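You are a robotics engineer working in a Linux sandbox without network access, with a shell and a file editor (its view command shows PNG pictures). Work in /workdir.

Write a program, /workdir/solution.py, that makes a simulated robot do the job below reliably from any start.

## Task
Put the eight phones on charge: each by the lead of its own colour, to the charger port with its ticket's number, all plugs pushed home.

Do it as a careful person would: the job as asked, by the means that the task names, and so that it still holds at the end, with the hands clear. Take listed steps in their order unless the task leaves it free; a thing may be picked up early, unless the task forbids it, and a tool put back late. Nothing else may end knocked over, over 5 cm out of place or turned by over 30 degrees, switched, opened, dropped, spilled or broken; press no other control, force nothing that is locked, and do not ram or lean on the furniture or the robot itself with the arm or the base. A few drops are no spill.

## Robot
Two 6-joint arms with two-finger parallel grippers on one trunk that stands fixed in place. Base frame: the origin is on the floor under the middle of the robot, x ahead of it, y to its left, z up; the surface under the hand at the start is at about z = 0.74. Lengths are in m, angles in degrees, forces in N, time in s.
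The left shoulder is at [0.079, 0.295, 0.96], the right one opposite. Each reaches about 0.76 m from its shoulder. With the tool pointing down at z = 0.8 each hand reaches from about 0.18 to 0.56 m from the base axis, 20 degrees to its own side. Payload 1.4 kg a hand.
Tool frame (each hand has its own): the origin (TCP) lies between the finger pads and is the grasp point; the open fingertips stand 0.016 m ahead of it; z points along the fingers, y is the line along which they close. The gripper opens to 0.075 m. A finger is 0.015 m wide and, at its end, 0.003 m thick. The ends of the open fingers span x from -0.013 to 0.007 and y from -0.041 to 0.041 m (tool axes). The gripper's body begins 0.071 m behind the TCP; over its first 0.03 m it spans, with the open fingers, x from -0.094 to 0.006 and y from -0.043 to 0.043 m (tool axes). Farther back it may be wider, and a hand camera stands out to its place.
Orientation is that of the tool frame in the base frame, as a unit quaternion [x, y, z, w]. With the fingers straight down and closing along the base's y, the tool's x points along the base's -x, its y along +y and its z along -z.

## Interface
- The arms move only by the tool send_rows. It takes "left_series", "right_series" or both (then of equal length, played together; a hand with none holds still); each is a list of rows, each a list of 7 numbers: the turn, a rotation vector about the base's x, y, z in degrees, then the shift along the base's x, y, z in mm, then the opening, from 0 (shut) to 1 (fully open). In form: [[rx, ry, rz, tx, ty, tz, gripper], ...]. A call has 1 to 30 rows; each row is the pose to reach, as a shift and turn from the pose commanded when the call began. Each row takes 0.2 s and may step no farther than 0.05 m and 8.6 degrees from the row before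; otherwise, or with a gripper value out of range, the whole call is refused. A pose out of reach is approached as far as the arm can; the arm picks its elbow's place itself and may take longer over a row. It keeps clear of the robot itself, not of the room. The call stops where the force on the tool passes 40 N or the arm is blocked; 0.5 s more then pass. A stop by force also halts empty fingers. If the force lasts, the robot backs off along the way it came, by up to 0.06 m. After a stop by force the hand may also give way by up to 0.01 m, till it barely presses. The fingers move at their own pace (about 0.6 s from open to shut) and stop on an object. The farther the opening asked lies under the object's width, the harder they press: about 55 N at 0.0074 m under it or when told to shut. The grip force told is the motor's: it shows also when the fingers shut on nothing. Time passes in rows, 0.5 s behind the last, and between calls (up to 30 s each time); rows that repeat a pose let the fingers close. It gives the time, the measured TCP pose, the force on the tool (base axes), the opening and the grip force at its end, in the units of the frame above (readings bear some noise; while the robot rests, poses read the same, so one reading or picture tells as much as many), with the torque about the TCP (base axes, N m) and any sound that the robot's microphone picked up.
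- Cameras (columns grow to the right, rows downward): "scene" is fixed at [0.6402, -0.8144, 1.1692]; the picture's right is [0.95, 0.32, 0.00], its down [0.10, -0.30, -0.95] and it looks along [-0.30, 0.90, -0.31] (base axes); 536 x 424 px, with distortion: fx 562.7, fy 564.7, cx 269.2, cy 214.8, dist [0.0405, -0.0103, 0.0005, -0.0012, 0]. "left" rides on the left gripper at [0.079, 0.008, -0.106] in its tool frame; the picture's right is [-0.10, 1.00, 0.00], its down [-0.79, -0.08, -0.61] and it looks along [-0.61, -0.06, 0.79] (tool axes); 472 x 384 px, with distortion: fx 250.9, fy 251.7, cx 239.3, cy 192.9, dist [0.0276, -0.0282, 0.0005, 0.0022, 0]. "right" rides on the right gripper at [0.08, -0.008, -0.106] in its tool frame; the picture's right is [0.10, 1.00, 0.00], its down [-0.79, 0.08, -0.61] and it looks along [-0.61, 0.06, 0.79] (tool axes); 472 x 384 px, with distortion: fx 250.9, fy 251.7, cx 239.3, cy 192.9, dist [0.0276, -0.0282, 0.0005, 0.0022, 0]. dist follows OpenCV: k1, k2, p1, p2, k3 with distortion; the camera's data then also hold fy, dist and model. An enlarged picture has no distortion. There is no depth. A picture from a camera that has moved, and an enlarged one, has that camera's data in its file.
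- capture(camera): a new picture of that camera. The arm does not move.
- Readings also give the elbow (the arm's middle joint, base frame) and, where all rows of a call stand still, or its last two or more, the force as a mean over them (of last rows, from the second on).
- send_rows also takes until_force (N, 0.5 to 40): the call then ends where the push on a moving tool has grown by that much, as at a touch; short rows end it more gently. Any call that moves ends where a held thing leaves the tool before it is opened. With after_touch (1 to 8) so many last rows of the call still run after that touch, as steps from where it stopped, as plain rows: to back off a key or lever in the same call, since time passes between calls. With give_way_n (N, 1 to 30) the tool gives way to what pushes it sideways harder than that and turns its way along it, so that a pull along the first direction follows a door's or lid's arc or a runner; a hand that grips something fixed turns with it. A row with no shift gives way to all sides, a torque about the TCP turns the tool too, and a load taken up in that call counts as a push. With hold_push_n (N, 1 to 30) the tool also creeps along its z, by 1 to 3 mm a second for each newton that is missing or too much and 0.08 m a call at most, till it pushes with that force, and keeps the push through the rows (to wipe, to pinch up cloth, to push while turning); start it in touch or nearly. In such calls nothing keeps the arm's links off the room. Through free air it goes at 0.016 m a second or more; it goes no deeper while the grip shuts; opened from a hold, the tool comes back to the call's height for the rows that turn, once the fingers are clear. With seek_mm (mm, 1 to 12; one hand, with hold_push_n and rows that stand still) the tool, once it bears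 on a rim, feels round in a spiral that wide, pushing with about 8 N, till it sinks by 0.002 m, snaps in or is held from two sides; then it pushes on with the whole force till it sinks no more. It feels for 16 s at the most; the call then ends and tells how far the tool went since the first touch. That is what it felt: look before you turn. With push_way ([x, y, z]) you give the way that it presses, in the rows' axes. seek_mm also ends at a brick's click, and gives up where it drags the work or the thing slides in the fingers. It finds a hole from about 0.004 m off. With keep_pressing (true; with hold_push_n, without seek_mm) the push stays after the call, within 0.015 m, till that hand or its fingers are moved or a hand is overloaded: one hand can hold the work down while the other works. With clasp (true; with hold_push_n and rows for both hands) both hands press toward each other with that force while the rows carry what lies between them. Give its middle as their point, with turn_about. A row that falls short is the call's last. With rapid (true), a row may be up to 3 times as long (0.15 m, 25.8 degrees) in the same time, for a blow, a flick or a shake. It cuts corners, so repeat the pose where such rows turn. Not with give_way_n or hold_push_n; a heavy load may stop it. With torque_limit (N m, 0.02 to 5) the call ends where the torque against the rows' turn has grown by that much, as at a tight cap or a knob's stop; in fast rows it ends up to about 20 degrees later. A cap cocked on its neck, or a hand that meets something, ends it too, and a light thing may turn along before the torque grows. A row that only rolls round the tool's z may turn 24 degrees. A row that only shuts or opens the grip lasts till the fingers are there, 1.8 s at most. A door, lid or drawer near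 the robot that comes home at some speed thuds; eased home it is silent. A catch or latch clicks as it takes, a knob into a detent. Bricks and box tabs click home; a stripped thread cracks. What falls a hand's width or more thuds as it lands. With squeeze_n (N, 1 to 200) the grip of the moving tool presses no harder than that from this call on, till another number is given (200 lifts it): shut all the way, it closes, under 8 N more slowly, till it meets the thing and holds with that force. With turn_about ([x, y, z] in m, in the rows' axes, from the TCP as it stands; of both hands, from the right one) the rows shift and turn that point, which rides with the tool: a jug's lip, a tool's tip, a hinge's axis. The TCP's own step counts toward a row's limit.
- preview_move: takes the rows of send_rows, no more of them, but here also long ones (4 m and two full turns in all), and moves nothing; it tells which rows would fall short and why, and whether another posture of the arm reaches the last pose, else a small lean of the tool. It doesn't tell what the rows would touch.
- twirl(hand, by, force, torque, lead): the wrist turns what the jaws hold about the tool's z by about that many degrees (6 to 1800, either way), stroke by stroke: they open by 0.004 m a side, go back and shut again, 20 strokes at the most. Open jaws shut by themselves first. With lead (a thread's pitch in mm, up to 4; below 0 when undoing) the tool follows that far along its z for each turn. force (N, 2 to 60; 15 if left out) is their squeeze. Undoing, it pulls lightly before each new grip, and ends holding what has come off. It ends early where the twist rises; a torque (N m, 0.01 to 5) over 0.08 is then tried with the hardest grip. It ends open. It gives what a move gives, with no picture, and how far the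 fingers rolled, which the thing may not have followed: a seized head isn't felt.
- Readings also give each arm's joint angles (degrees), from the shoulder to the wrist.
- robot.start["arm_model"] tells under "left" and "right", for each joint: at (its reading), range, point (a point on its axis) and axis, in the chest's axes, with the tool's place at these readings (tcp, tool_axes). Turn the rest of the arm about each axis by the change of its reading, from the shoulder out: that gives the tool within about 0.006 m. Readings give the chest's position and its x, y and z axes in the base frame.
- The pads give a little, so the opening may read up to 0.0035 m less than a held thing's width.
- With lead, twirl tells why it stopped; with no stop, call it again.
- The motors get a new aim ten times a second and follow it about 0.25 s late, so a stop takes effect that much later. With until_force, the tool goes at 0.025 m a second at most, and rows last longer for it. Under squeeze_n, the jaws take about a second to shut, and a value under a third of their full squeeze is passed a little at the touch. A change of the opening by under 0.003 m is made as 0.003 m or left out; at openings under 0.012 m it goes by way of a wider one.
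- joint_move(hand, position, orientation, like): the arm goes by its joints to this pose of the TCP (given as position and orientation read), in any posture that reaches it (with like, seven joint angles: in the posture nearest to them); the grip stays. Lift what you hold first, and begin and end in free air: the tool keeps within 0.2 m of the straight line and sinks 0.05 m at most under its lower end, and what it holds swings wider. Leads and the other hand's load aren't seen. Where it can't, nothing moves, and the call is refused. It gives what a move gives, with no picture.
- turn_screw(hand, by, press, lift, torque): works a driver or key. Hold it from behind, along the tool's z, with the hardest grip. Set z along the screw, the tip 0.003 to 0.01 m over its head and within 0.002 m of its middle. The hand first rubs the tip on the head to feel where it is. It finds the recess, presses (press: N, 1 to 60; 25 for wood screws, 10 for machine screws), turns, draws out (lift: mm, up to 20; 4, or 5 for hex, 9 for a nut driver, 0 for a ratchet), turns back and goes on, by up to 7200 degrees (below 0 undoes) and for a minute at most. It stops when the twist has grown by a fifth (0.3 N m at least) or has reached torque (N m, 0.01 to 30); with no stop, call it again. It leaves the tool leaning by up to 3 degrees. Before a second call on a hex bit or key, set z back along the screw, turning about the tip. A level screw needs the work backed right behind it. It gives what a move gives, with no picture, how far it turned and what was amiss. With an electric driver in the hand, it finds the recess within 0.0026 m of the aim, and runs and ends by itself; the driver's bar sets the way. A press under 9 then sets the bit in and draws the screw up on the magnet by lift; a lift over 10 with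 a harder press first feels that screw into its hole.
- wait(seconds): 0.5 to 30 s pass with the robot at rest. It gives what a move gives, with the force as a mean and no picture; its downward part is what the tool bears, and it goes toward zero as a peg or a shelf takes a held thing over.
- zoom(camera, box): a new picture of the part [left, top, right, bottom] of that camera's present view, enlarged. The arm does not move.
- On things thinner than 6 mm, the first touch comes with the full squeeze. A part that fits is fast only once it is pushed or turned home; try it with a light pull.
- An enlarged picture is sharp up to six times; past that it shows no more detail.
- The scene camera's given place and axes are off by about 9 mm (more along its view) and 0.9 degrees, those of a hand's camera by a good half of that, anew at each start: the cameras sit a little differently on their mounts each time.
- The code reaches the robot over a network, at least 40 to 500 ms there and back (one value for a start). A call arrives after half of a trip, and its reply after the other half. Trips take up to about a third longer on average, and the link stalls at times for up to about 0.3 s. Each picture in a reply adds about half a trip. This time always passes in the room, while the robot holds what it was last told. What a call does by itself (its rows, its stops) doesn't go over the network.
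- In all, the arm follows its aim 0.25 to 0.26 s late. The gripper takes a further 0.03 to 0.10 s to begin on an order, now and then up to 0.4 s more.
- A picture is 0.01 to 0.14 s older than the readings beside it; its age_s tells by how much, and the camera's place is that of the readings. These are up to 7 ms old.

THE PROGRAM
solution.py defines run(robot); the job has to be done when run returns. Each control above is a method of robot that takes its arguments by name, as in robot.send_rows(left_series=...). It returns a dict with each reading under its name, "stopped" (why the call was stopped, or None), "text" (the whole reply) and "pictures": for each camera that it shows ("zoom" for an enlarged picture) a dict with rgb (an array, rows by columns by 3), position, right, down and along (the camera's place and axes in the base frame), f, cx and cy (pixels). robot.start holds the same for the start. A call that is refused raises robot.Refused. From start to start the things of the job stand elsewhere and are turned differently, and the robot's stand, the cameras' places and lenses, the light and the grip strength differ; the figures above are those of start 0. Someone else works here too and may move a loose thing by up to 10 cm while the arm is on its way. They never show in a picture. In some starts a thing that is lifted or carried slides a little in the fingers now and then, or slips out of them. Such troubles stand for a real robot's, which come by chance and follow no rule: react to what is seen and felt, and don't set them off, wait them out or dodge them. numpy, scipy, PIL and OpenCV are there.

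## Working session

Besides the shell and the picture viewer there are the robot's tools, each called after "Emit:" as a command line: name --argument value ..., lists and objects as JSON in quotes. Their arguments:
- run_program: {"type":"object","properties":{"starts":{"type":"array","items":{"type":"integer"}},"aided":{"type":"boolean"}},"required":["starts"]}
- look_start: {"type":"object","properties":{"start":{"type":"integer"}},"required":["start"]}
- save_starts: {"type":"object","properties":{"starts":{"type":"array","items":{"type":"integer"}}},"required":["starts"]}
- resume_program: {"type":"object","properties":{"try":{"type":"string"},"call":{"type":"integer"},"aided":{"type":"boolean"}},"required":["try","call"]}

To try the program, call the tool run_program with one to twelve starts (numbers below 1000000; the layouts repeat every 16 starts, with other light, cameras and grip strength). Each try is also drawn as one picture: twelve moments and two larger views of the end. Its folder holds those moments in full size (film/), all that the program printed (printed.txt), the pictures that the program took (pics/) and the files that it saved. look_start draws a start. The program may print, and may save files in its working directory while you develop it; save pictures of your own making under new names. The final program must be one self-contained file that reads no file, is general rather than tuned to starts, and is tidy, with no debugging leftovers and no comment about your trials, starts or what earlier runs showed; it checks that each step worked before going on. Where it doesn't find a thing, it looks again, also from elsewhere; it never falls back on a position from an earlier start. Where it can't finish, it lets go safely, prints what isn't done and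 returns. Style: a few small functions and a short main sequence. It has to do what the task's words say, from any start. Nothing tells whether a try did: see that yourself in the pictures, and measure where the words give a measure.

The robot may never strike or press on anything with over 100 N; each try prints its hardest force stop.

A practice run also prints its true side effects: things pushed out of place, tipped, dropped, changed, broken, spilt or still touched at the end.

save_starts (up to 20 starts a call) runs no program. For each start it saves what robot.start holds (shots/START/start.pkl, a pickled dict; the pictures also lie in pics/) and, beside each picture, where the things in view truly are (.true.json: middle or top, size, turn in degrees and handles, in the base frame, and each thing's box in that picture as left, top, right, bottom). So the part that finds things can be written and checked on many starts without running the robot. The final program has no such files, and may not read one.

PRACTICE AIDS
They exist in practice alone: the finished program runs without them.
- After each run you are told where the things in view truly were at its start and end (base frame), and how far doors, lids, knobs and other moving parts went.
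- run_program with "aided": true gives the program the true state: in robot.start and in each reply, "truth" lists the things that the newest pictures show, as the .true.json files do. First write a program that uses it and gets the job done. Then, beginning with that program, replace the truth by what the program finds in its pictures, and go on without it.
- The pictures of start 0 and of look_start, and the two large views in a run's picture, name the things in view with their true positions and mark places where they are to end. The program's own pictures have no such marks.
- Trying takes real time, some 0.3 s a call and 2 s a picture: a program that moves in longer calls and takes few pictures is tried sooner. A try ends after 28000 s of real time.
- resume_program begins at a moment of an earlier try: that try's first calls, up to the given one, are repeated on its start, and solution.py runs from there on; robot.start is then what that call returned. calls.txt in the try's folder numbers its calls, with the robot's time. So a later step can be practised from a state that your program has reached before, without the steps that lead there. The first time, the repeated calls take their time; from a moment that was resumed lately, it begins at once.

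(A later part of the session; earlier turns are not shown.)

```bash
cd /workdir && wc -l src/*.py && cat src/a_core.py
```

```text
  422 src/a_core.py
  264 src/b_plugs.py
  611 src/c_work.py
   93 src/dbg.py
   17 src/x1.py
   39 src/x2.py
  103 src/x3.py
   21 src/x4.py
   18 src/x5.py
   13 src/x6.py
    4 src/x7.py
 1605 total
"""Put eight phones on charge.

All places are in the rack's frame: the origin lies on the table under the middle of the charger's
front, x runs into the rack, y along it to the left, z up. Each hand camera finds its own place
from the ports and labels, and each arm learns from that how far its readings are off.
"""
from collections import namedtuple
from contextlib import suppress
from itertools import cycle, product

import cv2
import numpy as np
from scipy.ndimage import uniform_filter
from scipy.optimize import linear_sum_assignment
from scipy.spatial.transform import Rotation

X, Y, Z = np.eye(3)
DEG = np.pi / 180
TABLE = 0.74

# The rack, slot by slot from the left.
SPACING = 0.082
ROW = (3.5 - np.arange(8)) * SPACING
MARKS = {
    "port": np.array([[0.0, y, 0.020] for y in ROW]),
    "label": np.array([[0.015, y, 0.038] for y in ROW]),
    "socket": np.array([[0.0441, y - 0.028, 0.0575] for y in ROW]),
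}
TICKETS = np.array([[0.0836, y - 0.028, 0.0632] for y in ROW])

# The rear corner of the fingertips, in the tool's frame.
TIP = np.array([0.006, 0.0, 0.016])
OPENING = 0.075


class Trouble(Exception):
    """A step didn't work."""


# ---------------------------------------------------------------- geometry

def pose(turn=(0, 0, 0), shift=(0, 0, 0)):
    matrix = np.eye(4)
    matrix[:3, :3] = cv2.Rodrigues(np.array(turn, float))[0]
    matrix[:3, 3] = shift
    return matrix


def inverse(matrix):
    return np.linalg.inv(matrix)


def carry(matrix, points):
    return np.asarray(points) @ matrix[:3, :3].T + matrix[:3, 3]


def gap(start, goal):
    """The turn and the shift that lead from one pose to another, in the outer frame's axes."""
    turn = Rotation.from_matrix(goal[:3, :3] @ start[:3, :3].T).as_rotvec()
    return np.r_[turn, goal[:3, 3] - start[:3, 3]]


def shifted(matrix, shift):
    return pose(shift=shift) @ matrix


def line(start, goal, speed, turning=7.5 * DEG):
    """The poses that lead to a goal in even steps."""
    way = gap(start, goal)
    count = int(max(np.linalg.norm(way[:3]) / turning, np.linalg.norm(way[3:]) / speed)) + 1
    return [pose(way[:3] * part, start[:3, 3] + way[3:] * part) @ shifted(start, -start[:3, 3])
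            for part in np.arange(1, count + 1) / count]


def hand_pose(tip, pitch, yaw=0.0):
    """The tool with its fingertips at a place, leaning forward from straight down by pitch."""
    return pose(Z * yaw, tip) @ pose(Y * (np.pi - pitch)) @ pose(shift=-TIP)


def hand_yaw(tool):
    return np.arctan2(-tool[0, 1], tool[1, 1])


def refine(mean, cov, misfit, start=None, scales=(30, 10, 4, 2, 2)):
    """The likeliest state and its covariance, from a prior and misfits in units of their noise."""
    state = np.array(mean if start is None else start, float)
    prior = info = np.linalg.inv(cov)
    for scale in scales:
        miss = misfit(state)
        slope = np.array([misfit(state + step) - miss for step in np.eye(len(state)) * 1e-6]).T * 1e6
        weight = 1 / (1 + (miss / scale) ** 2)
        info = prior + slope.T @ (weight[:, None] * slope)
        state -= np.linalg.solve(info, slope.T @ (weight * miss) + prior @ (state - mean))
    return state, np.linalg.inv(info)


def disc(size):
    return cv2.getStructuringElement(cv2.MORPH_ELLIPSE, (size, size))


def peak_offset(before, at, after):
    return (before - after) / (2 * np.minimum(before - 2 * at + after, -1e-9))


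# ---------------------------------------------------------------- pictures

class View:
    """A picture, its lens, and the pose of its camera."""

    def __init__(self, picture, place):
        self.rgb = picture["rgb"].astype(np.float32)
        self.focal = np.array([picture["f"], picture.get("fy", picture["f"])], float)
        self.centre = np.array([picture["cx"], picture["cy"]]) - 0.5
        self.dist = np.array(picture.get("dist", np.zeros(5)), float)
        self.place = place

    def project(self, points, place=None):
        local = carry(inverse(self.place if place is None else place), points)
        x, y = np.moveaxis(local[..., :2] / np.maximum(local[..., 2:], 1e-3), -1, 0)
        k1, k2, p1, p2, k3 = self.dist
        r2 = np.minimum(x * x + y * y, 2.0)
        grow = 1 + r2 * (k1 + r2 * (k2 + r2 * k3))
        u = x * grow + 2 * p1 * x * y + p2 * (r2 + 2 * x * x)
        v = y * grow + 2 * p2 * x * y + p1 * (r2 + 2 * y * y)
        return np.stack([u, v], -1) * self.focal + self.centre

    def holds(self, pixels, margin=0):
        size = np.array(self.rgb.shape[1::-1])
        return np.all((pixels >= margin) & (pixels <= size - 1 - margin), axis=-1)

    def pixel_size(self, point):
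        return max(carry(inverse(self.place), point)[2], 1e-3) / self.focal[0]

    def sample(self, pixels, image=None):
        return cv2.remap(self.rgb if image is None else image, pixels.astype(np.float32), None,
                         cv2.INTER_LINEAR)

    def flatten(self, points, image=None):
        """What the picture shows at a grid of places."""
        return self.sample(self.project(points), image)


def grid(centre, across, up, columns, rows):
    """Places round a centre, so many steps to each side."""
    a, b = np.meshgrid(np.arange(-columns, columns + 1), np.arange(-rows, rows + 1))
    return centre + a[..., None] * across + b[..., None] * up


def mark_pattern(kind, step):
    """How a mark of the rack looks, the part of it that counts, and its upright direction."""
    half, up = {"port": ((0.010, 0.0057), Z), "socket": ((0.0072, 0.0035), Z),
                "label": ((0.019, 0.0148), X)}[kind]
    spots = np.abs(grid(0, X * step, Y * step, int(half[0] / step), int(half[1] / step)))

    def box(width, height):
        inside = np.clip((np.array([width, height]) / 2 - spots[..., :2]) / step + 0.5, 0, 1)
        return inside.prod(-1).astype(np.float32)

    if kind == "port":
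        return box(0.0145, 0.0069) - 1.15 * box(0.013, 0.0053), box(1, 1), up
    if kind == "socket":
        return -box(0.0088, 0.0034), box(1, 1), up
    return box(0.0277, 0.0248), 1 - np.ceil(box(0.016, 0.023)), up


def mark_scores(view, kind, centre, reach):
    """Places within reach (across, up) of a centre, and how like a mark the picture is at each."""
    size = view.pixel_size(centre)
    step = max(size / 2, 0.0004 if kind == "label" else 0.00015, min(reach) / 60)
    pattern, mask, up = mark_pattern(kind, step)
    tall = step / np.linalg.norm(view.project(centre + up * step) - view.project(centre))
    pattern = cv2.GaussianBlur(pattern, (0, 0), 0.7 * size / step, sigmaY=min(0.7 * tall / step, 8))
    columns, rows = (np.array(reach) / step).astype(int) + 1
    spots = grid(centre, Y * step, up * step, columns + pattern.shape[1] // 2, rows + pattern.shape[0] // 2)
    flat = view.flatten(spots)
    flat = flat.max(2) if kind == "socket" else flat.mean(2)
    scores = cv2.matchTemplate(flat, pattern, cv2.TM_CCOEFF_NORMED, mask=mask)
    scores[~(np.abs(scores) <= 1)] = 0
    return grid(centre, Y * step, up * step, columns, rows), scores


def find_mark(view, kind, centre, reach):
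    """The pixel of a mark that should lie within reach of a place, or None."""
    if not view.holds(view.project(centre), 4) or view.pixel_size(centre) * view.focal[0] < 0.05:
        return None
    spots, scores = mark_scores(view, kind, centre, (reach, reach))
    i, j = np.unravel_index(scores.argmax(), scores.shape)
    if scores[i, j] < 0.84 or not (0 < i < len(scores) - 1 and 0 < j < len(scores[0]) - 1):
        return None
    return view.project(spots[i, j] + (spots[i, j + 1] - spots[i, j]) * peak_offset(*scores[i, j - 1:j + 2])
                        + (spots[i + 1, j] - spots[i, j]) * peak_offset(*scores[i - 1:i + 2, j]))


def find_fingertip(view, pixel, reach):
    """The end of a dark finger near a pixel, against the mat. Fingers point up the picture."""
    corner = np.maximum(pixel - reach, 0).astype(int)
    window = cv2.GaussianBlur(view.rgb, (0, 0), 1.0)[corner[1]:int(pixel[1]) + reach, corner[0]:int(pixel[0]) + reach]
    mat = np.median(view.rgb[:int(pixel[1])], axis=(0, 1))
    relative = window / mat
    grey = relative[..., 1] < 0.955 * relative[..., ::2].mean(2)
    dark = grey & (relative[..., 1] < 0.8) & (np.ptp(window, axis=2) < 0.3 * window.max(2))
    parts = cv2.connectedComponents(cv2.morphologyEx(dark.astype(np.uint8), cv2.MORPH_OPEN, disc(5)))[1]
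    rows, columns = np.nonzero(parts == np.bincount(parts[-1], minlength=2)[1:].argmax() + 1)
    if not len(rows) or rows.min() == 0:
        return None
    end = rows <= rows.min() + 2
    return corner + [columns[end].mean(), rows[end].mean() - 1.5]


# ---------------------------------------------------------------- the arms

class Arm:
    """One arm, with a running estimate of how its true pose differs from its readings."""

    JOINTS = [0, 1, 3, 4, 5, 6]
    # The estimate: joint offsets, sag under gravity, the camera's mount, the rack's place, play.
    OFFSET, SAG, MOUNT, RACK, PLAY = slice(0, 6), slice(6, 9), slice(9, 15), slice(15, 19), slice(19, 25)
    PLAY_SIZE = np.r_[[0.25 * DEG] * 3, [0.001] * 3]
    DOUBT = np.r_[[0.01 * DEG, 0.7 * DEG, 0.7 * DEG, 3.5 * DEG, 2 * DEG, 3.5 * DEG], [0.02, 0.03, 0.06],
                  [0.7 * DEG] * 3, [0.005, 0.005, 0.009], [4 * DEG, 0.05, 0.05, 0.004], PLAY_SIZE]

    def __init__(self, robot, side):
        self.robot, self.side, self.sign = robot, side, 1 if side == "left" else -1
        start, model = robot.start, robot.start["arm_model"][side]
        self.axes = np.array(model["axis"])[self.JOINTS]
        self.axes /= np.linalg.norm(self.axes, axis=1, keepdims=True)
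        self.points = np.array(model["point"])[self.JOINTS]
        self.home = np.array(model["at"])[self.JOINTS] * DEG
        self.limits = np.array(model["range"])[self.JOINTS] * DEG
        self.chest = pose(shift=start["chest position"])
        self.tool = pose(Rotation.from_matrix(np.array(model["tool_axes"]).T).as_rotvec(), model["tcp"])
        self.lens = start["pictures"][side]
        turn = Rotation.from_matrix(np.array([self.lens[k] for k in ("right", "down", "along")]).T)
        self.mount = inverse(self.chest @ self.tool) @ pose(turn.as_rotvec(), self.lens["position"])
        self.state, self.cov = np.zeros(25), np.diag(self.DOUBT ** 2)
        self.state[self.RACK] = [0, 0.52, 0.1, TABLE]
        self.joints, self.reply, self.opening = self.home, start, OPENING
        self.parked, self.heard, self.white, self.colours = False, set(), np.ones(3), None

    def call(self, control, **arguments):
        try:
            reply = getattr(self.robot, control)(**arguments)
        except self.robot.Refused as refusal:
            raise Trouble(str(refusal))
        self.heard |= {sound for sound in ("snap", "pop") if sound in reply["text"]}
        return reply

    def chain(self, joints):
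        """The tool's pose in the base frame, and each joint's axis and a point on it."""
        link, axes, points = self.chest, [], []
        for axis, point, angle in zip(self.axes, self.points, joints - self.home):
            axes.append(link[:3, :3] @ axis)
            points.append(carry(link, point))
            turn = pose(axis * angle)
            turn[:3, 3] = point - turn[:3, :3] @ point
            link = link @ turn
        return link @ self.tool, np.array(axes), np.array(points)

    def levers(self, joints):
        tool, axes, points = self.chain(joints)
        weight = (tool[:3, 3] + points[5]) / 2
        return (np.cross(weight - points[1:4], -Z) * axes[1:4]).sum(1) - [0.35, 0.25, 0.0]

    def base(self, state=None):
        """The robot's base frame, seen from the rack."""
        rack = (self.state if state is None else state)[self.RACK]
        return inverse(pose(Z * rack[0], rack[1:]))

    def true_pose(self, joints=None, state=None, levers=None):
        joints = self.joints if joints is None else joints
        state = self.state if state is None else state
        levers = self.levers(joints) if levers is None else levers
        bent = joints + state[self.OFFSET] + np.r_[0, state[self.SAG] * levers, 0, 0]
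        return self.base(state) @ self.chain(bent)[0] @ pose(*state[self.PLAY].reshape(2, 3))

    def camera_on_tool(self, state=None):
        return self.mount @ pose(*(self.state if state is None else state)[self.MOUNT].reshape(2, 3))

    def camera(self):
        return self.true_pose() @ self.camera_on_tool()

    def solve(self, goal):
        """The joint readings at which the tool truly has a pose, or None if it is out of reach."""
        joints = np.array([0, 30, 100, 30, 90, 0]) * DEG
        for _ in range(30):
            miss = gap(self.true_pose(joints), goal)
            if np.abs(miss).max() < 2e-5:
                inside = (joints > self.limits[:, 0] + 3 * DEG) & (joints < self.limits[:, 1] - 3 * DEG)
                return joints if inside.all() and joints[2] > 28 * DEG else None
            tool, axes, points = self.chain(joints)
            turn = self.base()[:3, :3].T
            slope = np.hstack([axes @ turn, np.cross(axes, tool[:3, 3] - points) @ turn]).T
            step = np.linalg.solve(slope.T @ slope + 1e-6 * np.eye(6), slope.T @ miss)
            joints = joints + step / max(1, np.abs(step).max() / 0.4)
        return None

    def note(self, reply):
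        """Take in new readings. The farther the arm went, the less is known of its play."""
        joints = np.array(reply[self.side + "_joint angles"])[self.JOINTS] * DEG
        keep = np.ones(25)
        keep[self.PLAY] = 0.85 * np.exp(-np.abs(joints - self.joints).max() / (25 * DEG))
        self.state = self.state * keep
        self.cov = self.cov * np.outer(keep, keep) + np.diag((1 - keep ** 2) * self.DOUBT ** 2)
        self.joints, self.reply = joints, reply

    def reading(self, name):
        return np.array(self.reply[f"{self.side}_{name}"])

    def play(self, way):
        """Go from the first of some poses, in the readings' terms, through the others: one a row."""
        for first in range(0, len(way) - 1, 30):
            steps = [gap(way[first], goal) for goal in way[first + 1:first + 31]]
            rows = [np.r_[step[:3] / DEG, step[3:] * 1000, self.opening / OPENING].round(4).tolist() for step in steps]
            self.note(self.call("send_rows", **{self.side + "_series": rows}))
            if self.reply["stopped"]:
                raise Trouble(self.reply["stopped"])

    def reach(self, goal):
        joints = self.solve(goal)
        if joints is None:
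            raise Trouble("out of reach")
        return joints

    def move(self, *goals, speed=0.035, rest=1):
        """Go through true poses in straight lines."""
        way = [self.chain(self.joints)[0]]
        for goal in goals:
            way += line(way[-1], self.chain(self.reach(goal))[0], speed)
        self.play(way + way[-1:] * rest)

    def set_opening(self, width):
        self.opening = width
        self.play([np.eye(4)] * 2)

    def let_go(self):
        """If the fingers are down among the cords, open them a little and draw them straight up."""
        height = 0.1 - carry(self.true_pose(), TIP)[2]
        if height > 0.005:
            self.set_opening(self.opening or float(self.reading("width")) + 0.012)
            now = self.chain(self.joints)[0]
            self.play([now] + line(now, shifted(now, Z * (height + 0.005)), 0.02))

    def learn(self, view, points, pixels, noise):
        """Correct the estimate so that known places fall on their pixels."""
        levers = self.levers(self.joints)

        def misfit(state):
            place = self.true_pose(state=state, levers=levers) @ self.camera_on_tool(state)
            return (view.project(points, place) - pixels).ravel() / noise
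        return refine(self.state, self.cov, misfit)

    def locate(self, view, doubts=(0.02,)):
        """Find the camera's place from the marks in its picture. Gives how many it found."""
        settled, found = (self.state, self.cov), []
        for reach, kinds in [(doubt, ["label"]) for doubt in (*doubts, 0.012)] + [(0.005, MARKS), (0.002, MARKS)]:
            marks = [(point, find_mark(view, kind, point, reach)) for kind in kinds for point in MARKS[kind]]
            found = [(point, pixel) for point, pixel in marks if pixel is not None]
            if found:
                self.state, self.cov = settled
                self.state, self.cov = self.learn(view, *map(np.array, zip(*found)), 0.2)
                view.place = self.camera()
        return len(found)

    def capture(self):
        return View(self.call("capture", camera=self.side)["pictures"][self.side], self.camera())

    def look(self):
        view = self.capture()
        self.locate(view)
        return view

    def zoom(self, point, times):
        """An enlarged picture round a place."""
        view = View(self.lens, self.camera())
        size = np.array(view.rgb.shape[1::-1])
        corner = np.clip(view.project(point) - size / times / 2, 0, size - size / times)
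        box = [int(value) for value in (*corner, *(corner + size / times))]
        return View(self.call("zoom", camera=self.side, box=box)["pictures"]["zoom"], view.place)

    def assume_rack(self, view, shift, state, cov):
        """Start afresh from an earlier estimate, with the rack moved along by a shift."""
        place = shifted(view.place, -shift)
        rack = self.state[self.RACK] + np.r_[0, self.base()[:3, :3].T @ shift]
        self.state, self.cov, view.place = state.copy(), cov, place
        self.state[self.RACK] = rack
        return self.locate(view, (0.038, 0.025))

    def find_rack(self):
        """Lock on to the label ahead, then count along the row to its end on this arm's side."""
        state, cov = self.state.copy(), self.cov
        end, outward = MARKS["label"][0 if self.sign > 0 else -1], self.sign * SPACING * Y
        for x, y in ((0.33, 0.15), (0.30, 0.22), (0.28, 0.1), (0.36, 0.28), (0.25, 0.2)):
            self.state, self.cov = state.copy(), cov
            self.move(self.base() @ hand_pose([x, 0.1 + self.sign * y, 0.93], 35 * DEG))
            view = self.capture()
            ahead = np.r_[view.place[:2, 3] + [0.32, -self.sign * 0.03], end[2]]
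            spots, scores = mark_scores(view, "label", ahead, (0.08, 0.16))
            shifts = spots[np.unravel_index(scores.argmax(), scores.shape)] - MARKS["label"]
            if self.assume_rack(view, min(shifts, key=np.linalg.norm), state, cov) < 7:
                continue
            last = max(n for n in range(-7, 8) if n == -7 or find_mark(view, "label", end + n * outward, 0.008) is not None)
            if view.holds(view.project(end + (last + 1) * outward), 12):
                if self.assume_rack(view, last * outward, state, cov) >= 8:
                    return view
        raise Trouble("the charger wasn't found")

    def find_fingers(self):
        """Find how the camera sits on the hand from where it sees the open fingertips."""
        corners = TIP + np.outer([-1, 1], Y) * (self.reading("width") / 2 + 0.0023)
        view = self.zoom(carry(self.true_pose(), TIP), 2.0)
        expected = view.project(corners, self.camera_on_tool())
        pixels = [find_fingertip(view, pixel, 60) for pixel in expected]
        if any(pixel is None for pixel in pixels):
            return False

        def misfit(state):
            return (view.project(corners, self.camera_on_tool(state)) - pixels).ravel() / 0.8
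        state, cov = refine(self.state, self.cov, misfit, scales=(1e3,) * 3)
        if np.abs(misfit(state)).max() > 3 or np.abs(state[self.MOUNT][3:]).max() > 0.03:
            return False
        self.state, self.cov = state, cov
        return True
```

```bash
cd /workdir && cat src/b_plugs.py
```

```text
# ---------------------------------------------------------------- phones and colours

def chroma(rgb):
    """Hue and saturation as a point in a plane, with greys at the origin."""
    red, green, blue = np.moveaxis(rgb / (rgb.max(-1, keepdims=True) + 0.03), -1, 0)
    return np.stack([red - (green + blue) / 2, 0.866 * (green - blue)], -1)


def label_white(view):
    patches = [view.flatten(grid(label, Y * 0.001, X * 0.001, 11, 9)).reshape(-1, 3)
               for label in MARKS["label"] if view.holds(view.project(label), 15)]
    return np.median([np.percentile(patch, 80, axis=0) for patch in patches], axis=0)


def digit_shape(view, centre, half_width, half_length):
    """The big dark figure on a white card that lies flat, scaled to a common height."""
    step = 0.00025
    card = view.flatten(grid(centre, Y * step, X * step, int(half_width / step), int(half_length / step))).mean(2)
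    ink = 1 - np.clip(card / np.percentile(card, 80), 0, 1)
    _, parts, stats, _ = cv2.connectedComponentsWithStats((ink > 0.4).astype(np.uint8))
    if len(stats) < 2:
        return np.zeros(28 * 36)
    left, top, width, height, _ = stats[1 + stats[1:, cv2.CC_STAT_AREA].argmax()]
    spots = grid([left + (width - 1) / 2, top + (height - 1) / 2], X[:2] * height / 32, Y[:2] * height / 32, 14, 17)
    shape = cv2.GaussianBlur(view.sample(spots, ink), (0, 0), 1.2).ravel()
    return (shape - shape.mean()) / np.linalg.norm(shape - shape.mean())


def phone_colour(view, slot):
    return np.median(view.flatten(grid(TICKETS[slot] - X * 0.031, Y * 0.001, X * 0.001, 20, 3)), axis=(0, 1))


def read_rack(arms):
    """For each phone, its colour and the slot of the port whose number is on its ticket."""
    for height in (0.14, 0.12, 0.16):
        colours, tickets, labels = [], [], []
        for slot in range(8):
            arm = arms[slot // 4]
            if slot % 2 == 0:
                take_turn(arm, arms)
                arm.move(hand_pose([-0.03, ROW[slot] - 0.055, height], 30 * DEG))
                arm.white = label_white(arm.look())
            view = arm.zoom((MARKS["label"][slot] * 2 + TICKETS[slot]) / 3, 2.8)
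            colours.append(phone_colour(view, slot) / arm.white)
            tickets.append(digit_shape(view, TICKETS[slot], 0.016, 0.02))
            labels.append(digit_shape(view, MARKS["label"][slot], 0.0115, 0.0112))
        alike = np.array(tickets) @ np.array(labels).T
        ports = linear_sum_assignment(-alike)[1]
        if alike[range(8), ports].min() > 0.75:
            return np.array(colours), ports
    raise Trouble("the tickets couldn't be read")


def colour_masks(view, white, colours):
    """For each lead, how much each pixel looks like it. The last of the colours is the mat's."""
    rgb = cv2.GaussianBlur(view.rgb, (0, 0), 0.6) / np.float32(white)
    tint = chroma(rgb)
    apart = np.array([np.hypot(tint[..., 0] - a, tint[..., 1] - b) for a, b in np.float32(chroma(colours))])
    masks = [np.clip(0.5 + (np.delete(apart, lead, 0).min(0) - apart[lead]) / 0.08, 0, 1) for lead in range(8)]
    # The white lead is told from grey things by its brightness against the mat.
    pale = np.linalg.norm(chroma(colours), axis=1).argmin()
    mat = rgb[..., 1][apart[-1] < 0.04]
    bright = rgb.min(-1) / (np.median(mat) if len(mat) > 0.1 * apart[0].size else np.percentile(rgb, 97) / 2)
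    masks[pale] = np.clip(masks[pale] + np.clip(bright - 1.3, 0, 1) * 3 * (apart[pale] < 0.16), 0, 1)
    masks[pale] *= np.clip((bright - 0.75) / 0.35, 0, 1)
    return np.float32(masks)


# ---------------------------------------------------------------- plugs

class Shape:
    """A kind of plug. Its frame: the middle of the body's front, x along the tongue, z up."""

    def __init__(self, length, width, height, tongue):
        self.length, self.width, self.height, self.tongue = length, width, height, tongue
        angles = np.array([0, 45, 90, 90, 135, 180, 180, 225, 270, 270, 315, 360]) * DEG
        corners = np.repeat([[1, 1], [-1, 1], [-1, -1], [1, -1]], 3, axis=0) * (np.array([width, height]) / 2 - 0.0014)
        ring = np.c_[np.cos(angles), np.sin(angles)]
        self.body = np.vstack([np.c_[np.full(12, x), corners + ring * radius]
                               for x, radius in ((0, 0.0014), (0.001 - length, 0.0014), (-length, 0.0005))])
        self.boot = np.vstack([np.c_[np.full(12, -length - x), ring * radius] for x, radius in ((0, 0.0035), (0.008, 0.0023), (0.012, 0.0018))])

    def lying(self, x, y, yaw, on_edge=False):
        return pose(Z * yaw, [x, y, (self.width if on_edge else self.height) / 2]) @ pose(X * on_edge * np.pi / 2)


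ALL_ROUND = np.arange(0, 360, 10) * DEG
WIDE, SLIM = Shape(0.026, 0.017, 0.0095, 0.009), Shape(0.026, 0.013, 0.0085, 0.006)


def paint(size, *point_sets):
    """The pixels that some convex outlines cover."""
    canvas = np.zeros(size, np.uint8)
    for points in point_sets:
        cv2.fillConvexPoly(canvas, cv2.convexHull(np.round(points * 16).astype(np.int32)), 1, shift=4)
    return canvas


def match_plug(view, mask, shape, centre, reach, yaws, on_edge=False):
    """The lying pose near a place that best covers the mask, and how well it does."""
    step, half, eye = 0.001, 32, view.place[:3, 3]
    centre = np.r_[centre[:2], 0.0045]
    spots = grid(centre, X * step, Y * step, half + int(reach / step), half + int(reach / step))
    flat = view.flatten(spots, mask) * (spots[..., 0] < 0.012)
    best = (-1, None)
    for yaw in yaws:
        place = shape.lying(*centre[:2], yaw, on_edge) @ pose(shift=X * shape.length / 2)
        rays = [carry(place, part) - eye for part in (shape.body, shape.boot)]
        body, boot = [(eye + ray * (centre[2] - eye[2]) / ray[:, 2:] - centre)[:, :2] / step + half for ray in rays]
        inside = paint((2 * half + 1,) * 2, body, boot)
        around = cv2.dilate(paint(inside.shape, body), disc(9)) & ~inside
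        scores = cv2.matchTemplate(flat, np.float32((inside - 1.0 * around) / inside.sum()), cv2.TM_CCORR)
        i, j = np.unravel_index(scores.argmax(), scores.shape)
        if scores[i, j] - 0.05 * on_edge > best[0]:
            best = scores[i, j] - 0.05 * on_edge, shifted(place, spots[i + half, j + half] - centre)
    return best


def outline_points(view, shape, place):
    """Points round the body's outline, in the plug's frame, and the outward direction at each."""
    pixels = view.project(carry(place, shape.body))
    hull = cv2.convexHull(pixels.astype(np.float32), returnPoints=False).ravel()
    boot = cv2.convexHull(view.project(carry(place, shape.boot)).astype(np.float32))
    size, points, normals = view.pixel_size(place[:3, 3]), [], []
    for first, second in zip(hull, np.roll(hull, -1)):
        along = pixels[second] - pixels[first]
        normal = np.array([along[1], -along[0]]) / max(np.linalg.norm(along), 1e-6)
        count = int(np.linalg.norm(along) * size / 0.0006 + 0.5)
        for part in (np.arange(count) + 0.5) / max(count, 1):
            if cv2.pointPolygonTest(boot, tuple(pixels[first] + part * along), True) * size < -0.001:
                points.append(shape.body[first] * (1 - part) + shape.body[second] * part)
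                normals.append(normal * np.sign(normal @ (pixels[first] - pixels.mean(0))))
    return np.array(points), np.array(normals)


def between_fingers(view, shape, place, tool, points):
    """Which points of a held plug the fingers don't hide."""
    eye = carry(inverse(place), view.place[:3, 3])
    depth = carry(inverse(tool) @ place, np.vstack([eye, points]))[:, 0] - TIP[0]
    passing = eye[1] + (points[:, 1] - eye[1]) * depth[0] / (depth[0] - depth[1:])
    return (depth[1:] > 0.001) | (np.abs(passing) < shape.width / 2 - 0.0008)


def edges_near(view, mask, pixels, normals, reach):
    """Where the mask, or else any even patch, ends near each pixel, and whether it clearly does."""
    steps = np.arange(-2 * reach - 6, 2 * reach + 7) / 2
    places = pixels[:, None] + steps[:, None] * normals[:, None]
    kernel = np.array([[1, 2, 2, 2, 2, 2, 0, -2, -2, -2, -2, -2, -1]], np.float32) / 11
    contrast = np.abs(cv2.filter2D(np.log(view.sample(places) + 15), -1, kernel)).max(2)
    drops = 0.6 * cv2.filter2D(view.sample(places, mask), -1, kernel) + 0.5 * np.tanh(contrast / 0.4)
    best = 6 + (drops - 0.2 * np.abs(steps) / reach)[:, 6:-6].argmax(1)
    rows = np.arange(len(pixels))
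    fine = np.clip(peak_offset(*(drops[rows, best + k] for k in (-1, 0, 1))), -1, 1)
    return pixels + (steps[best] + fine / 2)[:, None] * normals, (drops[rows, best] > 0.25) & view.holds(pixels, 3)


def undimmed(view, mask, body):
    """Dark fingers mirror a plug's colour, so pixels much dimmer than its body count less."""
    value = cv2.GaussianBlur(view.rgb.max(2), (0, 0), 0.6)
    inside = paint(mask.shape, view.project(body)) * mask > 0.8
    return mask * np.clip(value / np.percentile(value[inside], 30) / 0.6, 0, 1) ** 2 if inside.any() else mask


def fit_plug(sights, shape, expected, doubt, tool=None):
    """The pose at which a plug's outline lies on its masks in some views, and the share of it that does.

    The doubt tells how far it may be turned and shifted from the expected pose, about its middle.
    The state's last number is how much wider than the plug its outline looks."""
    middle = pose(shift=-X * shape.length / 2)

    def placed(state):
        return expected @ middle @ pose(state[:3], state[3:6]) @ inverse(middle)

    def misfit(state):
        place = placed(state)
        return np.concatenate([(((view.project(carry(place, points)) - edges) * normals).sum(1) * size + state[6]) * clear / 0.0004
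                               for view, size, points, normals, edges, clear in outlines])
    state = np.zeros(7)
    sights = [(view, undimmed(view, mask, carry(expected, shape.body))) for view, mask in sights]
    for reach in (0.004, 0.003, 0.0015, 0.001):
        place, outlines = placed(state), []
        for view, mask in sights:
            size, (points, normals) = view.pixel_size(place[:3, 3]), outline_points(view, shape, place)
            if tool is not None:
                seen = between_fingers(view, shape, place, tool, points)
                points, normals = points[seen], normals[seen]
            edges = edges_near(view, mask, view.project(carry(place, points)), normals, int(reach / size) + 2)
            outlines.append((view, size, points, normals, *edges))
        state = refine(np.zeros(7), np.diag(np.r_[doubt, 0.00015] ** 2), misfit, state, (reach / 0.0016,) * 2)[0]
    allowed = np.concatenate([clear * (0.75 + size / 0.0008) for _, size, *_, clear in outlines])
    return placed(state), np.mean(np.abs(misfit(state)) < allowed)


def best_fit(sights, shape, starts, doubt, tool=None):
    return max((fit_plug(sights, shape, start, doubt, tool) for start in starts), key=lambda fit: fit[1])


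def best_match(view, mask, shape, centre, yaws):
    return max((match_plug(view, mask, shape, centre, 0.014, yaws, on_edge) for on_edge in (False, True)),
               key=lambda match: match[0])


def plug_spots(view, mask):
    """The few places on the table where the mask is thick and stands alone."""
    spots = grid(np.array([-0.16, view.place[1, 3], 0.0045]), X * 0.001, Y * 0.001, 160, 240)
    flat = view.flatten(spots, mask)
    flat -= cv2.dilate(cv2.erode(flat, disc(29)), disc(45)).clip(0, flat)
    thick = cv2.GaussianBlur(cv2.blur(flat, (13, 13)) - cv2.blur(flat, (61, 61)), (0, 0), 1.5)
    peaks = np.argwhere((thick > 0.25) & (thick == cv2.dilate(thick, disc(31))))
    return [spots[i, j] for i, j in sorted(peaks, key=lambda peak: -thick[tuple(peak)])[:4]]


def likely_plugs(view, mask, shapes):
    """Scores, kinds and poses of what may be lying plugs of some kinds, the best first."""
    matches = [[best_match(view, mask, shape, spot, ALL_ROUND) for shape in shapes] for spot in plug_spots(view, mask)]
    scores = np.array([[score for score, _ in match] for match in matches]).reshape(-1, len(shapes))
    # The clear finds are of different kinds.
    kinds, clear = scores.argmax(1), np.flatnonzero(scores.max(1) > 0.6)
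    rows, columns = linear_sum_assignment(-scores[clear])
    kinds[clear[rows]] = columns
    found = [(match[kind][0], shapes[kind], match[kind][1]) for match, kind in zip(matches, kinds)]
    return sorted([(score, shape, place) for score, shape, place in found
                   if score > 0.38 and view.holds(view.project(carry(place, shape.body)), 15).all()],
                  key=lambda find: -find[0])


def raised_poses(sights, shape, near):
    """Poses for a plug that may be propped up or hang in the air, from its masks in several pictures."""
    step, steps = 0.0015, np.arange(-30, 31)
    centre = np.r_[near[:2], 0.03]
    cube = centre + np.stack(np.meshgrid(steps, steps, steps, indexing="ij"), -1) * step
    filled = np.mean([view.flatten(cube.reshape(61, -1, 3), mask) for view, mask in sights], 0).reshape(cube.shape[:3])
    filled *= (cube[..., 2] > -0.002) & (cube[..., 0] < 0.002)
    middles = np.array(np.unravel_index(uniform_filter(filled, 7).argsort(None)[-400:], filled.shape)).T
    points = np.vstack([shape.body * [0.96, 0.85, 0.85], np.outer(np.arange(2, 20, 2) * 0.001 + shape.length, -X)])
    found = []
    for angles in product(range(0, 360, 15), range(-15, 61, 15), range(-60, 91, 30)):
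        place = pose(Rotation.from_euler("ZYX", angles, degrees=True).as_rotvec()) @ pose(shift=X * shape.length / 2)
        cells = np.clip(middles[:, None] + np.round(carry(place, points) / step).astype(int), 0, 60)
        scores = filled[cells[..., 0], cells[..., 1], cells[..., 2]].mean(1)
        found.append((scores.max(), shifted(place, cube[tuple(middles[scores.argmax()])])))
    return [place for _, place in sorted(found, key=lambda match: -match[0])[:8]]


def bridged(cord):
    """Where a cord passes, seen or hidden: it runs on in a line to both sides. Pixels are millimetres."""
    passing = np.zeros_like(cord)
    for angle in ALL_ROUND[:18]:
        for half_gap in (4, 7, 11, 15):
            steps = np.outer([-1, 1], half_gap + np.array([0, 3, 6])).ravel()
            kernel = np.zeros((45, 45), np.uint8)
            kernel[tuple(22 + np.int32(np.round(np.outer([np.sin(angle), np.cos(angle)], steps))))] = 1
            passing |= cv2.erode(cord, kernel, borderValue=0)
    return passing


def heading(place):
    return np.arctan2(place[1, 0], place[0, 0])


def wrapped(angle):
    return (angle + np.pi) % (2 * np.pi) - np.pi
```

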